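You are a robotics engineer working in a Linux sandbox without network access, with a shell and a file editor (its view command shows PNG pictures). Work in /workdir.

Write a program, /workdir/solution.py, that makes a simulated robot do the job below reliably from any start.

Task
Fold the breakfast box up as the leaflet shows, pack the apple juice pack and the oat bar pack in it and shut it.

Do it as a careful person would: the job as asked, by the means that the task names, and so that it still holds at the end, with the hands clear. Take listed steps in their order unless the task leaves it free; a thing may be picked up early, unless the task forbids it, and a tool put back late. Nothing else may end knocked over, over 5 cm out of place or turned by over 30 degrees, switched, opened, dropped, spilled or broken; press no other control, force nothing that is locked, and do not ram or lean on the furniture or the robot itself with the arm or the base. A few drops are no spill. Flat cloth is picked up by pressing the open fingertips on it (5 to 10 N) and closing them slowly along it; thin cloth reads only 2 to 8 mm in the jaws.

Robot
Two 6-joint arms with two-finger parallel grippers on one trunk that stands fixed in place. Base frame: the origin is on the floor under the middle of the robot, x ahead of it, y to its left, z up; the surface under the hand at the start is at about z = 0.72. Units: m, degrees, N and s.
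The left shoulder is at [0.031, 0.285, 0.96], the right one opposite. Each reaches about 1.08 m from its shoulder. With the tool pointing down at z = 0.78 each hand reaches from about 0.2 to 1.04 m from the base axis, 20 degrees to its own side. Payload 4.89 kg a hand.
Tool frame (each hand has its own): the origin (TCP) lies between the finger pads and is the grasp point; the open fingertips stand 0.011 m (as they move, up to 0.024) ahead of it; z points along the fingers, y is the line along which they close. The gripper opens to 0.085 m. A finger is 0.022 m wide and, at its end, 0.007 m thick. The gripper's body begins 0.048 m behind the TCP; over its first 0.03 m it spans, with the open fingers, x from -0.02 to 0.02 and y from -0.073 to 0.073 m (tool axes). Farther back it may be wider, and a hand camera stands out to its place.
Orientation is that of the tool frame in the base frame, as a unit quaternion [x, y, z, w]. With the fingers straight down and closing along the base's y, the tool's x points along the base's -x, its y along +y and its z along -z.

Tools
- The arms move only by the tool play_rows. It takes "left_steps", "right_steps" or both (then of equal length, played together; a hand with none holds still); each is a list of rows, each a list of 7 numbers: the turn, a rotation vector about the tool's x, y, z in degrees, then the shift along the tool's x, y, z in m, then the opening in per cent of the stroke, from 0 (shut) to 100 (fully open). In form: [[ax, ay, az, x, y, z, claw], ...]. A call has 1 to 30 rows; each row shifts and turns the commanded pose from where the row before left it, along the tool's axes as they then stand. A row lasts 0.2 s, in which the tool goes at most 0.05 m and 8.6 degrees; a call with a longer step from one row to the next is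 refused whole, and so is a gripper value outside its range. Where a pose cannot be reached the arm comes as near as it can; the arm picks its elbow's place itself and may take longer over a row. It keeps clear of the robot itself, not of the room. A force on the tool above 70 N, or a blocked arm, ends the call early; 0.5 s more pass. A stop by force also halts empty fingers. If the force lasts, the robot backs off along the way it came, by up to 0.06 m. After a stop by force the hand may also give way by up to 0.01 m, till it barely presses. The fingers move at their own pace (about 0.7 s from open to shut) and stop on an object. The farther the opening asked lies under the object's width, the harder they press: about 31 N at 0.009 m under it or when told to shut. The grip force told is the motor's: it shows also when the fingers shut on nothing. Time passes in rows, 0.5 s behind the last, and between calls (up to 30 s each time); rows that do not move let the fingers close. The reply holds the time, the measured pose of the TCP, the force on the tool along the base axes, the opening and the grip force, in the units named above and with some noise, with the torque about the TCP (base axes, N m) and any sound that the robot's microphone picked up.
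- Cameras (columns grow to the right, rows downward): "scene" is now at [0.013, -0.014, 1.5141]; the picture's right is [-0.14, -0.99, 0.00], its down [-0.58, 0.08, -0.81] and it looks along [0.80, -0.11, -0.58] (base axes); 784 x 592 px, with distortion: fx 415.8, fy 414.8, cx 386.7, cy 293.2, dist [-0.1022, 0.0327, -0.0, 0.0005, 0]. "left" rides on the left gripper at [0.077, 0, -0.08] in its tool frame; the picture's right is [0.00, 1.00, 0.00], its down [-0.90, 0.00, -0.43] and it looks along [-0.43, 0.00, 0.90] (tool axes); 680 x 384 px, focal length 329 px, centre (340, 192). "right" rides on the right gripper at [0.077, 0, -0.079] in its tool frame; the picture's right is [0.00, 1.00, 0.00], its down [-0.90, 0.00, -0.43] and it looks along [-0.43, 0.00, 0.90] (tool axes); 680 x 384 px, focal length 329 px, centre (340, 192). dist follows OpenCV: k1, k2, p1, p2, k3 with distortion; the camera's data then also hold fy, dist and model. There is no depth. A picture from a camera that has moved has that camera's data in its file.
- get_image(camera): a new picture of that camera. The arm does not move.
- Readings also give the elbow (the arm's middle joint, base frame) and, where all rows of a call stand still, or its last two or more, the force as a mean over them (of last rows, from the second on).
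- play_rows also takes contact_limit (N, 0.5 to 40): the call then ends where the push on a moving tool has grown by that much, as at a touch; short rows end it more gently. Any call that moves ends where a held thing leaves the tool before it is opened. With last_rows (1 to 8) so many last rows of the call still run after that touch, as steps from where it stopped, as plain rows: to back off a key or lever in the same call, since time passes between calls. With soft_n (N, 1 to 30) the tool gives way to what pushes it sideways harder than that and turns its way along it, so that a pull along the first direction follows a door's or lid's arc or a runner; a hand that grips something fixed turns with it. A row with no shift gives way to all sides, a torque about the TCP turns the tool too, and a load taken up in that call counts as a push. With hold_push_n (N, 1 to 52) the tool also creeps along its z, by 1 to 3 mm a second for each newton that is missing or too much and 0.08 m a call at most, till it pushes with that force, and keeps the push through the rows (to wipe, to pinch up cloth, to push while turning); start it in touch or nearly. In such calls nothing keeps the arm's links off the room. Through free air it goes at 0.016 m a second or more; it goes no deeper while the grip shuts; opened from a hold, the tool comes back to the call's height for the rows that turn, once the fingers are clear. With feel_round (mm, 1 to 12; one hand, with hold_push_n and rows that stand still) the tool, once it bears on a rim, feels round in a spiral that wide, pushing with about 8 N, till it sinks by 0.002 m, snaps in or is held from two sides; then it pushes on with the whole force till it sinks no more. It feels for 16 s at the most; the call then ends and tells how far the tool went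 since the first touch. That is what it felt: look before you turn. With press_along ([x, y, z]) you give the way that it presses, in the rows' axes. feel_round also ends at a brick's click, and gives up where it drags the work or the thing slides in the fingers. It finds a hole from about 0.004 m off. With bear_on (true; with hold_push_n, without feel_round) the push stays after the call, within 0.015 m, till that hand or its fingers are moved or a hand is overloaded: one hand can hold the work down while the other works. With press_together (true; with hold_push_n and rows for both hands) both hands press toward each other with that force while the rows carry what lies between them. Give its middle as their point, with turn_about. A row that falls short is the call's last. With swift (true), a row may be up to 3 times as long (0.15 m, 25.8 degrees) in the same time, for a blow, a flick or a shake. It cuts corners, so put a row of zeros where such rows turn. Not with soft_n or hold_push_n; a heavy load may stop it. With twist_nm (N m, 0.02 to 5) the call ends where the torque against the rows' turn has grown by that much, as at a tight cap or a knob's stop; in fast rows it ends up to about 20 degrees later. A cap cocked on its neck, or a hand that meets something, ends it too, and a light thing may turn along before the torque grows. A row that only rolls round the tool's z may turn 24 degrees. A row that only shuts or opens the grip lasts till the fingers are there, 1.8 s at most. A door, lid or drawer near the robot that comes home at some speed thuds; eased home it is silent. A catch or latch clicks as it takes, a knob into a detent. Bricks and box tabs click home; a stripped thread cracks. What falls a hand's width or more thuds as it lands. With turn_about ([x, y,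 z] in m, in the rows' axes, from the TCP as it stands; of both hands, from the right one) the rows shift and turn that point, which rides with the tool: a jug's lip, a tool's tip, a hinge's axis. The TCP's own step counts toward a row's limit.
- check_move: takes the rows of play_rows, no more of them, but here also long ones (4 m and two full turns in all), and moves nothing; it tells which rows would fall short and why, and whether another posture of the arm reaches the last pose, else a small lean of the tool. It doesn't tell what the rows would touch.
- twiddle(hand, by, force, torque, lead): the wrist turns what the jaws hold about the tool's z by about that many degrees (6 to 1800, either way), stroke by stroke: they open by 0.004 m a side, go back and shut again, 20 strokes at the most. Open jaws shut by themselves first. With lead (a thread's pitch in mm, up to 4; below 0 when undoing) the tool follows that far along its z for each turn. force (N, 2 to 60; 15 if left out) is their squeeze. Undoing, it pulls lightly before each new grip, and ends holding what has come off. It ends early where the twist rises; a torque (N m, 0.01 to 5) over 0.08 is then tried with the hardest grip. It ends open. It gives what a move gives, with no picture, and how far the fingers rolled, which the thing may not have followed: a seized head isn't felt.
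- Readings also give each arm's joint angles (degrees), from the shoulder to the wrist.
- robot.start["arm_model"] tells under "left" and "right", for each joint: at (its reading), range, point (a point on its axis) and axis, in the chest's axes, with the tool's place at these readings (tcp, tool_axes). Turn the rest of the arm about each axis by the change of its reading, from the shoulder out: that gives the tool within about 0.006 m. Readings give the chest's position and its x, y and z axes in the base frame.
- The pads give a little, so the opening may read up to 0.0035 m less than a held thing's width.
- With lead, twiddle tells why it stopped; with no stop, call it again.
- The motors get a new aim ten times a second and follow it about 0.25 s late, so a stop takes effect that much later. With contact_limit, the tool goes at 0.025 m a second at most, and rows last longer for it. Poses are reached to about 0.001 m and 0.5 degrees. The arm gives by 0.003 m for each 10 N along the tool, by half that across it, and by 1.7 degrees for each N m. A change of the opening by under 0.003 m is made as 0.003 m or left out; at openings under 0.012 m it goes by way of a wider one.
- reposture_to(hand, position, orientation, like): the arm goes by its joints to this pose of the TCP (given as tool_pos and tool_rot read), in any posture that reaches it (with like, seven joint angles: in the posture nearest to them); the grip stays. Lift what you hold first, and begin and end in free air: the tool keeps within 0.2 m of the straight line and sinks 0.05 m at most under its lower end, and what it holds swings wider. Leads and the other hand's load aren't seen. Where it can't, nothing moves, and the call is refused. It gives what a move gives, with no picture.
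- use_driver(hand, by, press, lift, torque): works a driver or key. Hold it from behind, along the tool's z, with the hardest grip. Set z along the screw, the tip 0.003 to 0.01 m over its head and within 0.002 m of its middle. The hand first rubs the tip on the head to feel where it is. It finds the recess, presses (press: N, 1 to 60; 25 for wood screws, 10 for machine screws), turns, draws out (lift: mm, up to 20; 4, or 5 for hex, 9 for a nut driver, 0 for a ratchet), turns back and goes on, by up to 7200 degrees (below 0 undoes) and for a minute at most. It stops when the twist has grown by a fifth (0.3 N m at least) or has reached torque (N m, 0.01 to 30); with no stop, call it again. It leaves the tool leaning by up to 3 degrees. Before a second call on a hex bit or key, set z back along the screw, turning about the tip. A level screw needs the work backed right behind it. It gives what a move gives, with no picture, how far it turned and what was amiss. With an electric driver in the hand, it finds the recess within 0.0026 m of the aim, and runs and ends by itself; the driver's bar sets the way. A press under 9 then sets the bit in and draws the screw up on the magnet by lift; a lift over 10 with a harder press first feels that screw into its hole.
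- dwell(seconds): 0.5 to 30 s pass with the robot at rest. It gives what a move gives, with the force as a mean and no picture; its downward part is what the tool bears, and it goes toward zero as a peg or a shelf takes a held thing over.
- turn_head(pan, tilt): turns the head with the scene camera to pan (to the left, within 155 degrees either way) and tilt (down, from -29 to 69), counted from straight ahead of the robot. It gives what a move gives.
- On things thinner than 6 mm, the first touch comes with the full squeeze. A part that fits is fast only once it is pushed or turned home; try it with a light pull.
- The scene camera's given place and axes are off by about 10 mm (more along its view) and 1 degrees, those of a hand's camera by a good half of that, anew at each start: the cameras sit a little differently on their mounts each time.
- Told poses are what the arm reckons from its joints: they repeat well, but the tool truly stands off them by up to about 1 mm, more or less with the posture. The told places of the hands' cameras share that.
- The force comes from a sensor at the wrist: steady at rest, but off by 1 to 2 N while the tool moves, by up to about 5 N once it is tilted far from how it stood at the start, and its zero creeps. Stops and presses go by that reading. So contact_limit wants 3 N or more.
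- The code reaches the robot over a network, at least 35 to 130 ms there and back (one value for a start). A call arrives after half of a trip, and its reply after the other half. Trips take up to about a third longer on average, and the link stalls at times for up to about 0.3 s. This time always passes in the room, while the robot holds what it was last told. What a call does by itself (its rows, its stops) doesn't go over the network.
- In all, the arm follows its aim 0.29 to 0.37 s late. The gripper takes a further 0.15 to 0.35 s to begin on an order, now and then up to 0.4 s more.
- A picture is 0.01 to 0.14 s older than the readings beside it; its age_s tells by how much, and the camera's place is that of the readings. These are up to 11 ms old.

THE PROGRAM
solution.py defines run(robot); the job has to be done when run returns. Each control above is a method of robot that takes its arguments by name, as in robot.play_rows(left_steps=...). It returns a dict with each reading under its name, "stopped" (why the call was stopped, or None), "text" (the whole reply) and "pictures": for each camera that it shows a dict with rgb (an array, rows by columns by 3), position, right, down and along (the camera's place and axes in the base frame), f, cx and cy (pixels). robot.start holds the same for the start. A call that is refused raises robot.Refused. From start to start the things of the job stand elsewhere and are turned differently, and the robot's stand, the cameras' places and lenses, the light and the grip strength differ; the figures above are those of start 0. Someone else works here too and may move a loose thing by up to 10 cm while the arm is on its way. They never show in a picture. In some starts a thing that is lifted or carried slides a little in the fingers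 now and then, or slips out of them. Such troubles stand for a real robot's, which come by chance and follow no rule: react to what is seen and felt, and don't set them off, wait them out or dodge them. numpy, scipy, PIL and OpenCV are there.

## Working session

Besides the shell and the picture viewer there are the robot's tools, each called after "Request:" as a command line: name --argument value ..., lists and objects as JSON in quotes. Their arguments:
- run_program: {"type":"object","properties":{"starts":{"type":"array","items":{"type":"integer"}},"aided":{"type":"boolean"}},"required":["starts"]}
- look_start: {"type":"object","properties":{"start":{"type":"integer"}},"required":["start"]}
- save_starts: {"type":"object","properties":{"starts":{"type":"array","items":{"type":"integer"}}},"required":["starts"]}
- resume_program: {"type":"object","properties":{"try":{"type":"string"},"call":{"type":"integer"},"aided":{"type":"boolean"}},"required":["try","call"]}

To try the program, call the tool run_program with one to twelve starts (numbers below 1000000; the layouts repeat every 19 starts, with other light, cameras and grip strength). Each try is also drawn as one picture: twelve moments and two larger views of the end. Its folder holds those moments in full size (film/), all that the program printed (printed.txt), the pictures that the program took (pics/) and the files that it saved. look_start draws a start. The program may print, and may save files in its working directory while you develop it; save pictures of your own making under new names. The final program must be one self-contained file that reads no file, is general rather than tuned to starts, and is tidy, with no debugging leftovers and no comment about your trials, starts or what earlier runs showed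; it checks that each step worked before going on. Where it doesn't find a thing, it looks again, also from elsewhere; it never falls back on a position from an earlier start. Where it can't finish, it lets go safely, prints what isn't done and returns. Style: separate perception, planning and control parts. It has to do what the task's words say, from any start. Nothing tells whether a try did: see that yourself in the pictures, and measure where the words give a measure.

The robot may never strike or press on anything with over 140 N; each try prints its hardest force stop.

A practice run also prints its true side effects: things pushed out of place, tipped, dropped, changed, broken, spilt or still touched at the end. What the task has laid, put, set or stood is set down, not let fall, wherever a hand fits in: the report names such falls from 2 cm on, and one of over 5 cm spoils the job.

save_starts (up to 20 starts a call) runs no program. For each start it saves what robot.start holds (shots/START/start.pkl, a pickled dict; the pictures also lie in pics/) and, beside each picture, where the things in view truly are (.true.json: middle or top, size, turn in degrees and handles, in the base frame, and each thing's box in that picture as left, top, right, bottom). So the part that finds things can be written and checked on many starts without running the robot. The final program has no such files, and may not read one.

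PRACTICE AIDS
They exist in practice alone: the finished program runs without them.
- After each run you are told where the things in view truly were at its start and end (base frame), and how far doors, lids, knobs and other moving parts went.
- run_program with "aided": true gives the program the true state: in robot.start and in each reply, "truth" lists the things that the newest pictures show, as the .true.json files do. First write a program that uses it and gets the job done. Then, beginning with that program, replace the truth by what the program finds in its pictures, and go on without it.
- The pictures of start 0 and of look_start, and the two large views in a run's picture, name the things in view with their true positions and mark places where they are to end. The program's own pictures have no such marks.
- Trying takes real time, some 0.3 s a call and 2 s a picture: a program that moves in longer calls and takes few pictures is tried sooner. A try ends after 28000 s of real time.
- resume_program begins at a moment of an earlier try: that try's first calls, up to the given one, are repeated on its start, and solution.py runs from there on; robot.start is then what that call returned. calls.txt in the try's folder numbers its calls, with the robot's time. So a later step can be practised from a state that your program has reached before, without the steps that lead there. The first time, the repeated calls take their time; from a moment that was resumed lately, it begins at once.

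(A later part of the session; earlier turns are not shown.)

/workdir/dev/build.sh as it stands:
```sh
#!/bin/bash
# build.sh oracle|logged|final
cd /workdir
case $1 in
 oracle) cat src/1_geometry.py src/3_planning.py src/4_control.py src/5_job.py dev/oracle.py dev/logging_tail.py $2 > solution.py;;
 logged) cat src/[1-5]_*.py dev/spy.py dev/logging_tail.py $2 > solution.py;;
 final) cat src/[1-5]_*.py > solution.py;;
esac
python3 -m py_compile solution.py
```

```bash
cd /workdir; cat src/1_geometry.py; cat dev/resume.py dev/logging_tail.py dev/spy.py dev/ed.py
```

```text
"""Folds the breakfast box, packs the oat bar and the apple juice, and shuts the lid.

The flat blank is drawn to the table's edge, where a finger can get under its panels.  One hand
then holds it down while the other folds; each crease is bent well past a right angle, because
the card springs back.  Lengths are in metres and angles in degrees.

Parts: geometry, perception, planning, control, and the job itself.
"""
import re
from collections import namedtuple
from contextlib import suppress

import cv2
import numpy as np
from scipy.spatial import cKDTree
from scipy.spatial.transform import Rotation


class Trouble(Exception):
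    """A step could not be done."""


# ======================================================================================
# Geometry
# ======================================================================================

TABLE_Z = 0.72
CARD = 0.003                    # thickness of the card
SET_SHARE = 0.587               # share of a held fold that a crease keeps
HANDS = ('left', 'right')
SIDE = {'left': -1, 'right': 1}
HAND = {-1: 'left', 1: 'right'}
END = {-1: 'front', 1: 'back'}

STROKE = 0.085
PAD_HALF_WIDTH = 0.011
PAD_THICKNESS = 0.0065

Pose = namedtuple('Pose', 'position rotation opening')
Panel = namedtuple('Panel', 'parent pivot axis outline')
Pack = namedtuple('Pack', 'name length width height hues saturation')

BAR = Pack('oat bar pack', 0.104, 0.038, 0.018, (10, 42), 0.3)
JUICE = Pack('apple juice pack', 0.088, 0.047, 0.032, (75, 119), 0.17)


def vec(*values):
    return np.array(values, float)


def unit(angle):
    return vec(np.cos(np.radians(angle)), np.sin(np.radians(angle)))


def heading(direction):
    return float(np.degrees(np.arctan2(direction[1], direction[0])))


def wrap(angle, period=360):
    return (angle + period / 2) % period - period / 2


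def turn(axis, angle):
    return cv2.Rodrigues(vec(*axis) * np.radians(angle))[0]


def rx(angle):
    return turn((1, 0, 0), angle)


def ry(angle):
    return turn((0, 1, 0), angle)


def rz(angle):
    return turn((0, 0, 1), angle)


class Frame:
    """An upright frame on the table top.

    For the box, X runs to its right, Y to its lid, and the origin is the middle of its floor.
    For a pack, X runs along its length.  For the table's edge, X runs along it and Y inward.
    """

    def __init__(self, x, y, yaw):
        self.x, self.y, self.yaw = float(x), float(y), float(yaw)
        self.origin = vec(x, y, TABLE_Z)
        self.rotation = rz(yaw)

    def to_base(self, points):
        return np.asarray(points, float) @ self.rotation.T + self.origin

    def to_local(self, points):
        return (np.asarray(points, float) - self.origin) @ self.rotation

    def place(self, pose):
        return Pose(self.to_base(pose.position), self.rotation @ pose.rotation, pose.opening)

    def take_in(self, pose):
        return Pose(self.to_local(pose.position), self.rotation.T @ pose.rotation, pose.opening)

    def moved(self, x, y):
        return Frame(*self.to_base((x, y, 0))[:2], self.yaw)

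    def offset_to(self, other):
        """Distance and turn from this frame to another."""
        return np.hypot(other.x - self.x, other.y - self.y), wrap(other.yaw - self.yaw)

    def towards(self, other, share):
        return Frame(self.x + (other.x - self.x) * share, self.y + (other.y - self.y) * share,
                     self.yaw + wrap(other.yaw - self.yaw) * share)


def build_net():
    """The panels of the flat blank, in the box's frame."""
    def oblong(x0, x1, y0, y1):
        return [(x0, y0), (x1, y0), (x1, y1), (x0, y1)]

    def panel(parent, pivot, axis, outline, flip=(1, 1)):
        outline = np.array(outline, float) * flip / 1000
        return Panel(parent, vec(*pivot, 0) / 1000, vec(*axis, 0),
                     outline if flip[0] * flip[1] > 0 else outline[::-1])

    ear = [(90, 62), (140, 62), (144, 65.5), (144, 109.5), (119, 123.3), (90, 125.3)]
    wing = [(82, 130), (92, 131.5), (102, 135), (112, 142), (122, 152), (133, 167), (142.5, 181),
            (142.5, 214), (82, 235)]
    flap = [(-78, 242.5), (78, 242.5), (78, 290), (66, 304), (-66, 304), (-78, 290)]
    inner = [(169.1, -56.5), (235, -53), (235, 53), (169.1, 56.5)]
    net = {'floor': panel(None, (0, 0), (0, 0), oblong(-93.2, 93.2, -59, 59)),
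           'front wall': panel('floor', (0, -59), (-1, 0), oblong(-90, 90, -127.3, -59)),
           'back wall': panel('floor', (0, 59), (1, 0), oblong(-90, 90, 59, 128)),
           'lid': panel('back wall', (0, 128), (1, 0), oblong(-82, 82, 128, 242.5)),
           'flap': panel('lid', (0, 242.5), (1, 0), flap)}
    for side, name in HAND.items():
        def add(part, parent, hinge_x, outline, end=1):
            net[f'{name} {part}'] = panel(parent, (side * hinge_x, 0), (0, -side), outline, (side, end))

        add('front ear', 'front wall', 89.9, ear, -1)
        add('back ear', 'back wall', 89.9, ear)
        add('outer wall', 'floor', 93.2, oblong(93.2, 162.3, -60.2, 60.2))
        add('wall top', f'{name} outer wall', 162.3, oblong(162.3, 169.1, -57, 57))
        add('inner wall', f'{name} wall top', 169.1, inner)
        add('wing', 'lid', 82, wing)
    return net


NET = build_net()


def panel_frames(angles):
    """For each panel the rotation and shift that take its flat mid-plane to its folded place."""
    frames = {'floor': (np.eye(3), vec(0, 0, CARD / 2))}
    for name, panel in NET.items():
        if panel.parent:
            rotation, shift = frames[panel.parent]
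            fold = turn(panel.axis, angles.get(name, 0))
            frames[name] = (rotation @ fold, shift + rotation @ (panel.pivot - fold @ panel.pivot))
    return frames


def carried_by(crease):
    """The panels that move when a crease is folded."""
    return [crease] + [name for child, panel in NET.items() if panel.parent == crease
                       for name in carried_by(child)]


class Box:
    """What is known of the box: where it stands, how far each crease is folded, and which can swing."""

    def __init__(self, frame, angles=None, loose=()):
        self.frame = frame
        self.angles = {**dict.fromkeys(NET, 0.0), **(angles or {})}
        self.loose = tuple(name for name in NET if name in loose)

    def at(self, frame):
        return Box(frame, self.angles, self.loose)

    def folded(self, angles):
        return Box(self.frame, {**self.angles, **angles}, (*self.loose, *angles))

    def locked(self, creases):
        return Box(self.frame, {**self.angles, **dict.fromkeys(creases, 90.0)}, set(self.loose) - set(creases))

    def panels(self):
        """For each panel the rotation and shift that take its flat mid-plane to the base frame."""
        return {name: (self.frame.rotation @ rotation, self.frame.to_base(shift))
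                for name, (rotation, shift) in panel_frames(self.angles).items()}

    def faces(self):
        return [NET[name].outline @ rotation.T[:2] + shift for name, (rotation, shift) in self.panels().items()]


class Lying:
    """A pack at a place, flat or rolled on to one of its narrow sides."""

    def __init__(self, pack, frame, roll=0):
        self.pack, self.frame, self.roll = pack, frame, roll
        self.width, self.height = (pack.height, pack.width) if roll else (pack.width, pack.height)

    def at(self, frame):
        return Lying(self.pack, frame, self.roll)

    def to_base(self, points):
        """Takes points of a cube from -1 to 1 to the pack."""
        half = vec(self.pack.length, self.pack.width, self.pack.height) / 2
        return self.frame.to_base(points * half @ rx(self.roll).T + (0, 0, self.height / 2))
"""resume.py RUN TIME < code : builds solution.py that restores the job at the play_rows/dwell call ending at TIME; prints the call number."""
import sys,pickle,base64,subprocess,textwrap
run,t=sys.argv[1],float(sys.argv[2]); S=[]
f=open(f'/workdir/runs/{run}/states.pkl','rb')
while True:
    try: S.append(pickle.load(f))
    except EOFError: break
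s=min(S,key=lambda s:abs(s['t']-t))
calls=[l.split() for l in open(f'/workdir/runs/{run}/calls.txt')]
c=min((c for c in calls if c[3] in('play_rows','dwell')),key=lambda c:abs(float(c[1])-s['t']))
code=sys.stdin.read(); pre,_,code=code.rpartition('#---\n')
open('/workdir/tmp/x.py','w').write(f"\n{pre}\ndef run(robot):\n    job=restore(robot,{base64.b64encode(pickle.dumps(s))!r})\n"+textwrap.indent(code,'    '))
subprocess.run(['bash','/workdir/dev/build.sh','logged','/workdir/tmp/x.py']); print('call',*c,s['t'])

LAST=[]
LOG=open('log.txt','w')
_play0=Arms._play
def _play1(self,paths,options):
    try: return _play0(self,paths,options)
    finally:
        r=self.reading; LAST[:]=[r]; f=sys._getframe(1); names=[]
        while f and len(names)<2:
            if f.f_code.co_name not in ('_play3','move_both','move','go','go_both','rise','set_opening','press'): names.append(f'{f.f_code.co_name}:{f.f_lineno}')
            f=f.f_back
        print(f"   {r['t']:.1f}",'<'.join(names),*(f"{h[0]} n={len(p)} e={((vec(*r[h+'_tool_pos'])-p[-1].position)*1000).round(1)} F={r[h+'_wrist_force']} w={r[h+'_width']*1000:.1f} g={r[h+'_gripper_force']}" for h,p in paths.items()),r.get('heard') or '',(r['stopped'] or '')[:150],*[l[:300] for l in r['text'].split('\n') if 'short' in l],file=LOG,flush=True)
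Arms._play=_play1
import pickle
STATES=open('states.pkl','wb'); JOBS=[]
_j0=Job.__init__
def _j1(s,r): JOBS[:]=[s]; _j0(s,r)
Job.__init__=_j1
_play2=Arms._play
def _play3(self,paths,options):
    j=JOBS[0]; e=j.eyes
    pickle.dump(dict(t=self.reading['t'],box=j.box and _dump(j.box),edge=j.edge and [j.edge.x,j.edge.y,j.edge.yaw],holder=j.holder,aim={h:tuple(p) for h,p in self.aim.items()},clicks=self.clicks,mounts=tuple(e.mounts),palettes={c:tuple(p) for c,p in e.palettes.items()}),STATES); STATES.flush()
    return _play2(self,paths,options)
Arms._play=_play3
def restore(robot,blob):
    import base64
    s=pickle.loads(base64.b64decode(blob)); j=Job(robot); b=s['box']
    j.box=Box(Frame(*b[:3]),b[3],b[4]); j.edge=Frame(*s['edge']); j.holder=s['holder']; j.arms.aim={h:Pose(*p) for h,p in s['aim'].items()}; j.arms.clicks=s['clicks']
    j.eyes.mounts=Mounts(*s['mounts']); j.eyes.palettes={c:Palette(*p) for c,p in s['palettes'].items()}
    return j
def truth(robot,*names):
    t=robot.get_image(camera='scene').get('truth') or []; t=t if isinstance(t,list) else t['things']
    T={_name(x['name']):x for x in t}
    print('   truth',*(f"{_ab(n)}={T[n]['now']:.1f}" if 'now' in T[n] else f"{n[:5]}={T[n]['centre']} {T[n]['yaw']}" for n in names or T if n in T),file=LOG,flush=True)


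# ---------------- DEV ONLY: logs what the eyes find (beside the truth, when aided)
import json, sys
def _name(n): return n.replace('breakfast box ','').replace('lid wing','wing').replace('tuck flap','flap')
LOOKS=[]; CUR=[]
_ab=lambda k:''.join(w[0] for w in k.split())
def _dump(b): return [b.frame.x,b.frame.y,b.frame.yaw,b.angles,list(b.loose)]
class _Spy:
    def __init__(s,r): s.r=r
    def turn_head(s,**k): return s.r.turn_head(**k)
    def get_image(s,camera):
        r=s.r.get_image(camera=camera); rec=CUR[-1]; rec['cams'].append(camera); q=LAST[0] if LAST else s.r.start; rec['t']=q['t']
        rec['hands']={h:[q[h+'_tool_pos'],q[h+'_tool_rot'],q[h+'_width']] for h in HANDS}
        t=r.get('truth') or []; t=t if isinstance(t,list) else t['things']
        rec['truth'].update({_name(x['name']):x for x in t}); return r
_e0=Eyes.__init__
Eyes.__init__=lambda s,r:_e0(s,_Spy(r))
def _wrap(name):
    f0=getattr(Eyes,name)
    def f(s,*a):
        rec=dict(kind=name,cams=[],truth={},caller=[sys._getframe(i).f_code.co_name for i in (1,2,3)]); CUR[:]=[rec]; LOOKS.append(rec)
        for x in a:
            if isinstance(x,Box): rec['prior']=_dump(x)
            if isinstance(x,Pack): rec['pack']=x.name
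        if name=='locate': rec['unsure']=list(a[1])
        out=None
        try: out=f0(s,*a); return out
        finally:
            T=rec['truth']; msg=str(out)
            if isinstance(out,Box):
                rec['box']=_dump(out); fr=out.frame; b=T.get('breakfast box')
                msg=f'{fr.x:.4f} {fr.y:.4f} {fr.yaw:.1f} '+(f"err {(fr.x-b['centre'][0])*1e3:.1f} {(fr.y-b['centre'][1])*1e3:.1f} {wrap(fr.yaw-b['yaw']):.1f} " if b else '')
                msg+=' '.join(f"{_ab(k)}={out.angles[k]:.0f}"+(f"/{T[k]['now']:.0f}" if k in T else '') for k in out.loose)
            elif isinstance(out,Lying):
                fr=out.frame; b=T.get(out.pack.name); rec['lying']=[fr.x,fr.y,fr.yaw,out.roll]
                msg=f"{out.pack.name[:3]} {rec['cams']} {fr.x:.4f} {fr.y:.4f} {fr.yaw:.1f} roll {out.roll}"+(f" err {(fr.x-b['centre'][0])*1e3:.1f} {(fr.y-b['centre'][1])*1e3:.1f} {wrap(fr.yaw-b['yaw'],180):.1f}" if b else '')
            elif isinstance(out,Frame): msg=f'{out.x:.4f} {out.yaw:.2f}'
            elif isinstance(out,cKDTree): msg=str(out.n)
            print(f"{rec.get('t',0):.0f} #{len(LOOKS)-1}",name,rec['caller'][1],msg,file=LOG,flush=True); json.dump(LOOKS,open('looks.json','w'),default=lambda o:o.tolist())
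    setattr(Eyes,name,f)
for _n in ('find_blank','calibrate','find_edge','find_clutter','locate','find_pack','memorise','sees_held'): _wrap(_n)
def sub(f,a,b):
    f=f if '/' in f else {'G':'/workdir/src/1_geometry.py','V':'/workdir/src/2_perception.py','P':'/workdir/src/3_planning.py','C':'/workdir/src/4_control.py','J':'/workdir/src/5_job.py'}[f]
    s=open(f).read(); assert s.count(a)==1,(f,s.count(a),a); open(f,'w').write(s.replace(a,b))
```

```bash
cd /workdir; ls runs | tail -30; grep -n "squeeze\|pick_up\|straddle\|find_pack" runs/061_start108/log.txt | cut -c1-260 | head -60
```

```text
057_start25
057_start26
057_start29
057_start30
057_start31
057_start32
057_start33
057_start34
058_start19
058_start21
058_start26
058_start32
059_start19
059_start21
059_start26
059_start32
060_start32
061_start100
061_start101
061_start103
061_start104
061_start105
061_start106
061_start108
061_start113
062_start108
063_start108
064_start106
065_start106
066_start106
11:19 #5 find_pack make_room oat ['scene'] 0.9307 -0.1645 255.0 roll 0 err -2.3 3.5 1.0
12:19 #6 find_pack make_room app ['scene'] 0.9082 0.3882 270.0 roll 0 err -2.8 0.2 -5.0
182:359 #33 find_pack put_in_box oat ['scene'] 0.9317 -0.1660 252.6 roll 0 err -1.3 2.0 -1.4
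183:   363.0 _play3:1911<straddle:1704 r n=13 e=[-0.5  1.6  0.7] F=[-0.5, 0.2, 0.1] w=64.4 g=0.0  
184:363 #34 find_pack pick_up oat ['right'] 0.9320 -0.1647 255.0 roll 0 err -1.0 3.3 1.0
185:   364.5 _play3:1911<straddle:1704 r n=3 e=[0.4 0.  0.4] F=[-0.2, -0.2, -0.1] w=64.4 g=0.0  
186:364 #35 find_pack pick_up oat ['right'] 0.9320 -0.1662 255.0 roll 0 err -1.0 1.8 1.0
187:   365.9 _play3:1911<straddle:1704 r n=2 e=[-0.2 -0.7  0.4] F=[-0.3, -0.6, -0.1] w=64.4 g=0.1  
188:366 #36 find_pack pick_up oat ['right'] 0.9320 -0.1673 256.2 roll 0 err -1.0 0.7 2.2
189:   368.1 _play3:1911<straddle:1704 r n=7 e=[ 0.5  0.6 -0.1] F=[-0.6, -1.0, 0.7] w=64.4 g=0.0  
190:368 #37 find_pack pick_up oat ['right'] 0.9323 -0.1654 255.0 roll 0 err -0.7 2.6 1.0
191:   370.3 _play3:1911<squeeze:1714 r n=4 e=[ 0.1  0.  -0.2] F=[0.0, -0.9, 0.4] w=43.2 g=0.0  
192:   372.3 _play3:1911<squeeze:1715 r n=4 e=[-0.1  0.2 -0.5] F=[-0.5, 0.2, 0.3] w=37.6 g=0.0  stopped in row 4 (right hand): the held thing left the tool; the commanded pose is now the measured one
193:   373.2 _play3:1911<squeeze:1715 r n=1 e=[-0.1  0.1 -0.2] F=[-0.3, 0.0, 0.3] w=37.6 g=0.0  
194:   375.1 _play3:1911<squeeze:1714 r n=4 e=[0.  0.1 0. ] F=[-0.4, 0.3, 0.1] w=43.6 g=0.0  
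195:   377.0 _play3:1911<squeeze:1715 r n=4 e=[ 0.  -0.1  0. ] F=[-0.4, -0.3, 0.2] w=36.4 g=0.0  
196:   378.9 _play3:1911<squeeze:1714 r n=4 e=[0.  0.1 0. ] F=[-0.4, 0.1, 0.5] w=43.6 g=0.1  
197:   380.7 _play3:1911<squeeze:1715 r n=4 e=[0. 0. 0.] F=[-0.4, 0.3, 0.3] w=35.6 g=0.2  
198:   382.6 _play3:1911<squeeze:1714 r n=4 e=[0. 0. 0.] F=[-0.4, 0.1, 0.4] w=43.6 g=0.0  
199:   384.3 _play3:1911<squeeze:1715 r n=4 e=[0. 0. 0.] F=[0.0, 0.3, 0.6] w=35.6 g=0.5  
200:   386.2 _play3:1911<squeeze:1714 r n=4 e=[0. 0. 0.] F=[-0.5, 0.0, -0.1] w=42.8 g=0.0  
201:   388.6 _play3:1911<squeeze:1715 r n=4 e=[0.1 0.  0.2] F=[-0.6, 0.1, 0.2] w=37.2 g=0.2  stopped in row 4 (right hand): the held thing left the tool; the commanded pose is now the measured one
202:   389.5 _play3:1911<squeeze:1715 r n=1 e=[0.2 0.  0.4] F=[-0.3, 0.3, 0.2] w=34.4 g=0.1  
203:   391.6 _play3:1911<pick_up:1691 r n=4 e=[0. 0. 0.] F=[-0.4, -0.2, -0.2] w=64.4 g=0.0  
204:   393.3 _play3:1911<pick_up:1692 r n=5 e=[-0.4 -0.1 -0.7] F=[0.0, -0.5, -0.3] w=64.4 g=0.1  
205:393 #38 find_pack put_in_box oat ['right'] 0.9313 -0.1642 258.6 roll 0 err -1.7 3.8 1.6
206:   394.4 _play3:1911<straddle:1704 r n=1 e=[-0.1 -0.2  0.6] F=[0.0, 0.3, 0.1] w=64.4 g=0.1  
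207:394 #39 find_pack pick_up oat ['right'] 0.9308 -0.1649 258.6 roll 0 err -2.2 3.1 1.6
208:   395.9 _play3:1911<straddle:1704 r n=3 e=[0.  0.4 0.1] F=[0.9, -0.4, 0.6] w=64.4 g=0.1  
209:396 #40 find_pack pick_up oat ['right'] 0.9312 -0.1657 259.8 roll 0 err -1.8 2.3 2.8
210:   397.2 _play3:1911<straddle:1704 r n=2 e=[0.4 0.2 0.4] F=[0.0, 0.1, 0.4] w=64.4 g=0.1  
211:397 #41 find_pack pick_up oat ['right'] 0.9299 -0.1671 259.8 roll 0 err -3.1 0.9 2.8
212:   399.6 _play3:1911<straddle:1704 r n=7 e=[ 0.8  0.3 -0.9] F=[0.3, -0.9, -0.5] w=64.4 g=0.2  
213:400 #42 find_pack pick_up oat ['right'] 0.9297 -0.1682 259.8 roll 0 err -3.3 -0.2 2.8
214:   401.8 _play3:1911<squeeze:1714 r n=4 e=[ 0.  -0.1  0.1] F=[0.4, -0.8, -0.4] w=43.6 g=0.0  
215:   403.7 _play3:1911<squeeze:1715 r n=4 e=[0. 0. 0.] F=[0.2, -1.0, -0.4] w=37.6 g=0.0  
216:   405.5 _play3:1911<squeeze:1714 r n=4 e=[0. 0. 0.] F=[0.8, -1.2, 0.0] w=43.6 g=0.2  
217:   407.6 _play3:1911<squeeze:1715 r n=4 e=[0. 0. 0.] F=[0.6, -0.9, 0.2] w=36.4 g=0.0  
218:   409.3 _play3:1911<squeeze:1714 r n=4 e=[0. 0. 0.] F=[0.4, -1.2, -0.3] w=43.6 g=0.0  
219:   411.2 _play3:1911<squeeze:1715 r n=4 e=[0. 0. 0.] F=[0.3, -0.8, -0.4] w=35.6 g=0.0  
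220:   413.1 _play3:1911<squeeze:1714 r n=4 e=[0. 0. 0.] F=[0.6, -0.8, -0.2] w=43.6 g=0.0  
221:   414.9 _play3:1911<squeeze:1715 r n=4 e=[0. 0. 0.] F=[0.4, -1.3, 0.0] w=35.6 g=0.0  
222:   416.8 _play3:1911<squeeze:1714 r n=4 e=[0. 0. 0.] F=[0.4, -1.0, -0.1] w=43.6 g=0.2  
223:   418.8 _play3:1911<squeeze:1715 r n=4 e=[0.  0.1 0.1] F=[0.3, -1.1, -0.1] w=34.8 g=0.5  
224:   420.8 _play3:1911<pick_up:1691 r n=4 e=[0. 0. 0.] F=[0.2, -0.8, -0.4] w=64.4 g=0.1  
225:   422.5 _play3:1911<pick_up:1692 r n=5 e=[ 0.2 -0.9  0.3] F=[-0.1, 0.1, -0.4] w=64.4 g=0.0  
226:422 #43 find_pack put_in_box oat ['right'] 0.9292 -0.1641 261.0 roll 0 err -1.8 2.9 3.0
227:   423.6 _play3:1911<straddle:1704 r n=1 e=[-0.7  0.4 -0. ] F=[0.2, 0.0, 0.3] w=64.4 g=0.2  
228:424 #44 find_pack pick_up oat ['right'] 0.9294 -0.1638 261.0 roll 0 err -1.6 3.2 3.0
229:   425.2 _play3:1911<straddle:1704 r n=3 e=[-0.3  0.3  0.4] F=[-0.3, -0.5, 1.1] w=64.4 g=0.1  
230:425 #45 find_pack pick_up oat ['right'] 0.9294 -0.1646 261.0 roll 0 err -1.6 2.4 3.0
231:   426.5 _play3:1911<straddle:1704 r n=2 e=[-0.2  0.  -0.2] F=[-0.2, -0.7, 0.0] w=64.4 g=0.0  
232:426 #46 find_pack pick_up oat ['right'] 0.9287 -0.1641 262.2 roll 0 err -2.3 2.9 4.2
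233:   428.6 _play3:1911<straddle:1704 r n=6 e=[ 0.2 -0.  -0.4] F=[0.3, 0.1, 0.6] w=64.4 g=0.0  
234:429 #47 find_pack pick_up oat ['right'] 0.9283 -0.1665 262.2 roll 0 err -2.7 0.5 4.2
235:   430.9 _play3:1911<squeeze:1714 r n=4 e=[0.  0.  0.1] F=[0.5, -0.1, 0.5] w=43.6 g=0.0  
236:   432.6 _play3:1911<squeeze:1715 r n=4 e=[ 0.   0.  -0.1] F=[0.4, -0.1, 0.5] w=37.6 g=0.1  
237:   434.5 _play3:1911<squeeze:1714 r n=4 e=[0.  0.  0.1] F=[0.3, 0.0, 0.4] w=43.6 g=0.0  
238:   436.4 _play3:1911<squeeze:1715 r n=4 e=[0. 0. 0.] F=[0.1, -0.3, 0.9] w=36.4 g=0.1  
239:   438.2 _play3:1911<squeeze:1714 r n=4 e=[0. 0. 0.] F=[0.1, -0.1, 0.3] w=43.6 g=0.1  
```

```bash
cd /workdir; for r in runs/06[2-6]*; do echo == $r; cut -c1-220 $r/log.txt | head -70; done | head -230
```

```text
== runs/062_start108
   370.0 run:1929<<module>:74 r n=4 e=[ 0.3  0.  -0.2] F=[0.2, -1.2, 0.9] w=42.4 g=0.1  
   371.5 run:1929<<module>:74 r n=4 e=[-0.1  0.   0. ] F=[-0.1, -1.1, 0.8] w=39.2 g=0.3  
   376.1 run:1929<<module>:74 r n=4 e=[0. 0. 0.] F=[-0.1, -0.9, 0.8] w=42.4 g=0.0  
   377.6 run:1929<<module>:74 r n=4 e=[0. 0. 0.] F=[0.4, -0.9, 0.8] w=39.2 g=0.1  
   382.3 run:1929<<module>:74 r n=4 e=[0. 0. 0.] F=[0.4, -0.7, 0.8] w=42.4 g=0.1  
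   383.8 run:1929<<module>:74 r n=4 e=[0. 0. 0.] F=[-0.1, -1.0, 0.7] w=39.2 g=0.1  
   388.4 run:1929<<module>:74 r n=4 e=[0. 0. 0.] F=[-0.1, -0.9, 0.5] w=42.4 g=0.0  
   389.9 run:1929<<module>:74 r n=4 e=[0.1 0.  0.1] F=[0.3, -0.7, 0.9] w=38.4 g=0.1  
   394.5 run:1929<<module>:74 r n=4 e=[-0.1  0.   0. ] F=[-0.1, -0.7, 0.9] w=41.6 g=0.0  
   396.0 run:1929<<module>:74 r n=4 e=[0. 0. 0.] F=[-0.1, -0.5, 0.5] w=38.4 g=1.0  
   400.6 run:1929<<module>:74 r n=4 e=[0. 0. 0.] F=[0.0, -1.0, 1.1] w=41.6 g=0.0  
   402.1 run:1929<<module>:74 r n=4 e=[0.1 0.  0. ] F=[0.0, -0.9, 0.6] w=38.4 g=0.5  
   406.8 run:1929<<module>:74 r n=4 e=[-0.1  0.   0. ] F=[-0.2, -0.8, 0.9] w=41.6 g=0.0  
   408.3 run:1929<<module>:74 r n=4 e=[0. 0. 0.] F=[0.0, -0.8, 1.1] w=38.4 g=0.1  
   412.9 run:1929<<module>:74 r n=4 e=[0. 0. 0.] F=[-0.4, -0.9, 1.2] w=41.6 g=0.0  
   414.4 run:1929<<module>:74 r n=4 e=[0.  0.  0.1] F=[-0.1, -0.6, 1.0] w=38.0 g=0.9  
   419.1 run:1929<<module>:74 r n=4 e=[0. 0. 0.] F=[-0.2, -0.7, 0.9] w=40.8 g=0.1  
   420.5 run:1929<<module>:74 r n=4 e=[0. 0. 0.] F=[-0.2, -1.0, 0.6] w=38.4 g=0.8  
   425.2 run:1929<<module>:74 r n=4 e=[-0.1  0.  -0.3] F=[0.4, -0.5, 0.5] w=41.2 g=0.2  
   426.6 run:1929<<module>:74 r n=4 e=[0.  0.  0.1] F=[-0.1, -0.5, 0.1] w=38.0 g=2.5  
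   431.3 run:1929<<module>:74 r n=4 e=[0.  0.1 0. ] F=[0.0, -0.4, -0.1] w=40.8 g=0.1  
   432.8 run:1929<<module>:74 r n=4 e=[0. 0. 0.] F=[-0.4, -0.3, 0.3] w=38.0 g=1.4  
   437.4 run:1929<<module>:74 r n=4 e=[ 0.  -0.1  0. ] F=[-0.1, 0.1, 0.0] w=41.2 g=0.0  
   438.9 run:1929<<module>:74 r n=4 e=[0.  0.  0.1] F=[-0.1, -0.3, 0.2] w=38.0 g=2.8  
   443.6 run:1929<<module>:74 r n=4 e=[ 0.   0.  -0.1] F=[-0.1, -0.3, 0.0] w=40.8 g=0.0  
   445.0 run:1929<<module>:74 r n=4 e=[0.  0.1 0.2] F=[0.0, -0.2, 0.3] w=37.6 g=3.5  
   449.7 run:1929<<module>:74 r n=4 e=[-0.2 -0.1 -0.5] F=[0.0, -0.2, -0.2] w=40.4 g=0.1  
   451.2 run:1929<<module>:74 r n=4 e=[0.  0.  0.1] F=[0.2, -0.4, 0.1] w=37.6 g=3.6  
   455.8 run:1929<<module>:74 r n=4 e=[0. 0. 0.] F=[0.1, -0.5, 0.1] w=40.4 g=0.0  
   457.3 run:1929<<module>:74 r n=4 e=[0.  0.  0.2] F=[0.3, -0.4, 0.2] w=37.6 g=3.6  
   461.9 run:1929<<module>:74 r n=4 e=[0. 0. 0.] F=[0.1, -0.5, 0.0] w=40.0 g=0.1  
   463.4 run:1929<<module>:74 r n=4 e=[0.  0.1 0.2] F=[0.4, -0.1, 0.4] w=37.6 g=4.3  
   468.1 run:1929<<module>:74 r n=4 e=[-0.2  0.1 -0.7] F=[0.0, -0.5, 0.3] w=40.0 g=0.1  
   469.9 run:1929<<module>:74 r n=4 e=[0.  0.  0.2] F=[0.1, 0.0, 1.2] w=37.6 g=4.4  
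   474.6 run:1929<<module>:74 r n=4 e=[0. 0. 0.] F=[0.1, -0.5, 0.5] w=40.0 g=0.0  
   476.3 run:1929<<module>:74 r n=4 e=[0.  0.1 0.2] F=[-0.3, -0.2, 0.6] w=37.6 g=4.4  
   480.9 run:1929<<module>:74 r n=4 e=[ 0.  -0.1  0. ] F=[-0.2, -0.5, 0.6] w=37.6 g=4.4  
   482.4 run:1929<<module>:74 r n=4 e=[0.  0.1 0. ] F=[-0.1, -0.1, 0.9] w=37.2 g=5.9  
== runs/063_start108
   370.0 sq:1929<run:1933 r n=4 e=[ 0.3  0.  -0.2] F=[0.2, -1.2, 0.9] w=44.4 g=0.1  
   371.9 sq:1929<run:1933 r n=4 e=[0.  0.  0.1] F=[0.1, -0.7, 1.0] w=38.4 g=1.5  
   375.7 sq:1929<run:1933 r n=4 e=[0. 0. 0.] F=[-0.2, -0.5, 0.6] w=44.4 g=0.1  
   377.6 sq:1929<run:1933 r n=4 e=[-0.1  0.   0. ] F=[-0.1, -0.6, 0.8] w=38.4 g=0.3  
   381.6 sq:1929<run:1933 r n=4 e=[0.1 0.  0. ] F=[0.0, -0.6, 0.3] w=43.6 g=0.1  
   383.4 sq:1929<run:1933 r n=4 e=[0. 0. 0.] F=[0.3, -1.0, 0.8] w=38.0 g=1.7  
   387.4 sq:1929<run:1933 r n=4 e=[0. 0. 0.] F=[0.3, -0.6, 0.7] w=44.0 g=0.1  
   389.1 sq:1929<run:1933 r n=4 e=[-0.1  0.   0. ] F=[-0.2, -0.7, 0.4] w=38.4 g=0.9  
   393.1 sq:1929<run:1933 r n=4 e=[0.1 0.  0. ] F=[0.1, -0.6, 0.4] w=43.2 g=0.1  
   395.0 sq:1929<run:1933 r n=4 e=[-0.1  0.   0. ] F=[0.0, -0.9, 0.6] w=38.0 g=1.7  
   399.0 sq:1929<run:1933 r n=4 e=[0. 0. 0.] F=[0.3, -0.9, 0.2] w=42.8 g=0.0  
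   400.7 sq:1929<run:1933 r n=4 e=[0.  0.  0.1] F=[-0.1, -0.7, 0.8] w=37.6 g=3.9  
   404.6 sq:1929<run:1933 r n=4 e=[ 0.   0.1 -0.5] F=[-0.1, -0.1, 0.6] w=42.4 g=0.0  
   407.0 sq:1929<run:1933 r n=4 e=[-0.1 -0.1  0.1] F=[-0.4, -0.2, 1.0] w=37.6 g=3.5  
   411.0 sq:1929<run:1933 r n=4 e=[0.  0.1 0. ] F=[-0.3, -0.1, 0.6] w=42.4 g=0.2  
   412.7 sq:1929<run:1933 r n=4 e=[0.  0.  0.2] F=[-0.6, -0.1, 0.9] w=37.6 g=4.4  
   416.6 sq:1929<run:1933 r n=4 e=[ 0.   0.  -0.1] F=[0.2, -0.3, 0.0] w=42.4 g=0.0  
   418.5 sq:1929<run:1933 r n=4 e=[0.  0.  0.2] F=[-0.3, -0.3, 0.9] w=37.6 g=4.4  
   422.5 sq:1929<run:1933 r n=4 e=[0. 0. 0.] F=[-0.1, -0.1, 0.7] w=42.0 g=0.0  
   425.0 sq:1929<run:1933 r n=4 e=[-0.5  0.  -0.6] F=[-0.1, 0.0, 0.2] w=42.8 g=1.8  stopped in row 4 (right hand): the held thing left the tool; the commanded pose is now the measured one
   425.9 sq:1929<run:1933 r n=1 e=[-0.5  0.  -0.4] F=[0.1, 0.1, 0.1] w=35.6 g=0.0  
== runs/064_start106
== runs/065_start106
== runs/066_start106
```

```bash
cd /workdir; for r in runs/06[3-6]*; do echo == $r; cut -c1-200 $r/printed.txt | head -70; done | head -230; cat tmp/x.py | cut -c1-200
```

```text
== runs/063_start108
38.4 from 44.4 reads 38.4 g=[1.5, 0.6, 0.4]
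38.1 from 44.4 reads 38.4 g=[0.3, 0.1, 0.3]
37.8 from 43.6 reads 38.0 g=[1.7, 1.9, 1.2]
37.5 from 44.0 reads 38.4 g=[0.9, 1.2, 1.1]
37.2 from 43.2 reads 38.0 g=[1.7, 2.4, 2.4]
36.9 from 42.8 reads 37.6 g=[3.9, 2.9, 3.2]
36.6 from 42.4 reads 37.6 g=[3.5, 2.8, 3.9]
36.3 from 42.4 reads 37.6 g=[4.4, 3.8, 3.7]
36.0 from 42.4 reads 37.6 g=[4.4, 4.1, 3.9]
35.7 from 42.0 reads 35.6 g=[0.0, 0.0, 0.1]
== runs/064_start106
gap 140
35.9 0.038 1.8 None
[128, 128, 128, 127, 128, 128, 128, 128, 128, 127, 127, 128, 128, 127]
38.1 0.038 1.5
40.7 0.0376 2.6 None
[126, 127, 126, 127, 126, 127, 126, 126, 127, 127, 127, 126, 126, 127]
42.9 0.0376 2.1
45.6 0.038 1.1 None
[128, 127, 128, 127, 128, 128, 128, 129, 128, 128, 127, 128, 128, 128]
47.9 0.038 1.1
50.8 0.0376 2.8 None
[127, 127, 127, 127, 127, 127, 127, 127, 127, 127, 127, 127, 127, 127]
53.1 0.0376 1.9
== runs/065_start106
38.4 1.4 0.0384 0.0 None None
[131, 131, 131, 131, 130, 131, 131, 130, 130, 130]
     0.0384 0.8 None
36.4 1.5 0.0372 3.0 None None
[126, 126, 126, 126, 125, 126, 126, 126, 126, 126]
     0.0372 2.6 None
36 1.5 0.0372 2.9 None None
[125, 125, 125, 126, 125, 125, 126, 126, 125, 125]
     0.0372 3.0 None
35.6 1.5 0.0372 3.0 None None
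[125, 126, 125, 125, 125, 125, 125, 125, 125, 125]
     0.0372 3.5 None
35.2 1.5 0.0369 6.1 None None
[123, 123, 124, 124, 123, 123, 123, 124, 124, 124]
     0.0369 6.1 None
34.6 1.5 0.0364 6.8 None None
[123, 123, 122, 123, 123, 123, 123, 123, 123, 123]
     0.0364 6.8 None
34 1.5 0.0364 7.1 None None
[122, 122, 122, 122, 123, 123, 122, 122, 122, 123]
     0.0364 7.4 None
== runs/066_start106
37.0 36.5 0.0472 0.1 None [162, 161, 129, 129, 128, 128, 128, 128] t: 36.5
left_tool_pos: [0.4684, 0.3796, 0.9912]
left_tool_rot: [-0.004, 1.0, 0.002, 0.0]
left_wrist_force: [-0.4, -0.4, -0.4]
left_mean force: [-0.26, -0.39, -0.29]
left_moment: [0.08, -0.03, 0.0]
left_width: 0.0853
left_gripper_force: 0.0
left_joint angles: [-13.2, -10.3, 0.0, 122.0, 111.7, 90.2, -12.8]
left_elbow: [-0.0122, 0.3959, 1.3781]
right_tool_pos: [0.6885, -0.3084, 0.748]
right_tool_rot: [-0.611, 0.792, -0.001, -0.001]
right_wrist_force: [-0.4, 0.2, 0.6]
right_mean force: [-0.33, 0.11, 0.75]
right_moment: [-0.03, -0.05, 0.0]
right_width: 0.0472
right_gripper_force: 0.1
right_joint an
37.0 41.0 0.0384 0.1 None [131, 131, 131, 131, 131, 131, 131, 131] t: 41.0
left_tool_pos: [0.4684, 0.3796, 0.9912]
left_tool_rot: [-0.004, 1.0, 0.002, 0.0]
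left_wrist_force: [-0.3, -0.3, -0.3]
left_mean force: [-0.27, -0.4, -0.25]
left_moment: [0.06, -0.03, 0.01]
left_width: 0.0853
left_gripper_force: 0.1
left_joint angles: [-13.2, -10.3, 0.0, 122.0, 111.7, 90.2, -12.8]
left_elbow: [-0.0122, 0.3959, 1.3781]
right_tool_pos: [0.6887, -0.3084, 0.7486]
right_tool_rot: [-0.604, 0.797, -0.001, -0.001]
right_wrist_force: [0.1, 0.5, 0.7]
right_mean force: [-0.07, 0.31, 0.78]
right_moment: [-0.08, 0.0, 0.0]
right_width: 0.0384
right_gripper_force: 0.1
right_joint angl
37.0 45.0 0.0376 0.3 None  
37.0 48.3 0.0369 4.0 None  
37.0 51.6 0.0376 0.4 None  
37.0 55.0 0.0376 0.5 None  
37.0 58.3 0.0376 2.0 None  
37.0 61.6 0.0372 0.1 None  
37.0 64.9 0.0372 0.2 None  
37.0 68.6 0.0372 0.2 None  
37.0 72.2 0.0376 1.3 None  
37.0 75.7 0.0376 0.0 None  
37.0 79.2 0.0372 1.9 None  
37.0 82.7 0.0376 2.1 None  
37.0 86.5 0.0376 0.6 None  
37.0 90.0 0.0376 0.2 None  
37.0 93.3 0.0376 0.1 None  
37.0 96.4 0.0376 0.0 None  
37.0 99.8 0.0369 0.0 None  
37.0 102.9 0.0369 0.6 None  
37.0 106.4 0.0369 0.1 None  
37.0 109.5 0.0372 1.2 None  
37.0 113.1 0.0372 0.1 None  
37.0 116.2 0.0372 0.0 None  
37.0 119.7 0.0372 0.0 None  


def run(robot):
    job=restore(robot,b'gASVHxAAAAAAAAB9lCiMAXSUR0BBQAAAAAAAjANib3iUXZQoRz/kepPGQJe1R7+S3ymUzJi0R8BehXp8oboPfZQojAVmbG9vcpRHAAAAAAAAAACMCmZyb250IHdhbGyURwAAAAAAAAAAjAliYWNrIHdhbGyURwAAAAAAAAAAjANsaWSU
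    A=job.arms; h='right'
    def gap():
        p=robot.get_image(camera=h)['pictures'][h]; im=np.asarray(p['rgb']).max(axis=2)[330]; d=np.flatnonzero(im<45)
        return int(d[d>340].min()-d[d<340].max())
    def sq(w,pre=0):
        r=robot.play_rows(right_steps=[[0,0,0,0,0,0,w/.85]]*4)
        ev=r['stopped'] or r['right_width']>0.0395
        print(w,r['t'],r['right_width'],r['right_gripper_force'],r.get('heard'),[gap() for _ in range(8)] if ev else '',r['text'][:600] if ev else '')
    sq(37.0)
    rng=np.random.default_rng(0); last=0
    for k in range(24):
        a=rng.uniform(-4,4)
        robot.play_rows(right_steps=[[0,0,0,0,0,0,43/.85]]*2+[[0,0,a-last,0,0,0,43/.85]]); last=a
        sq(37.0)
```

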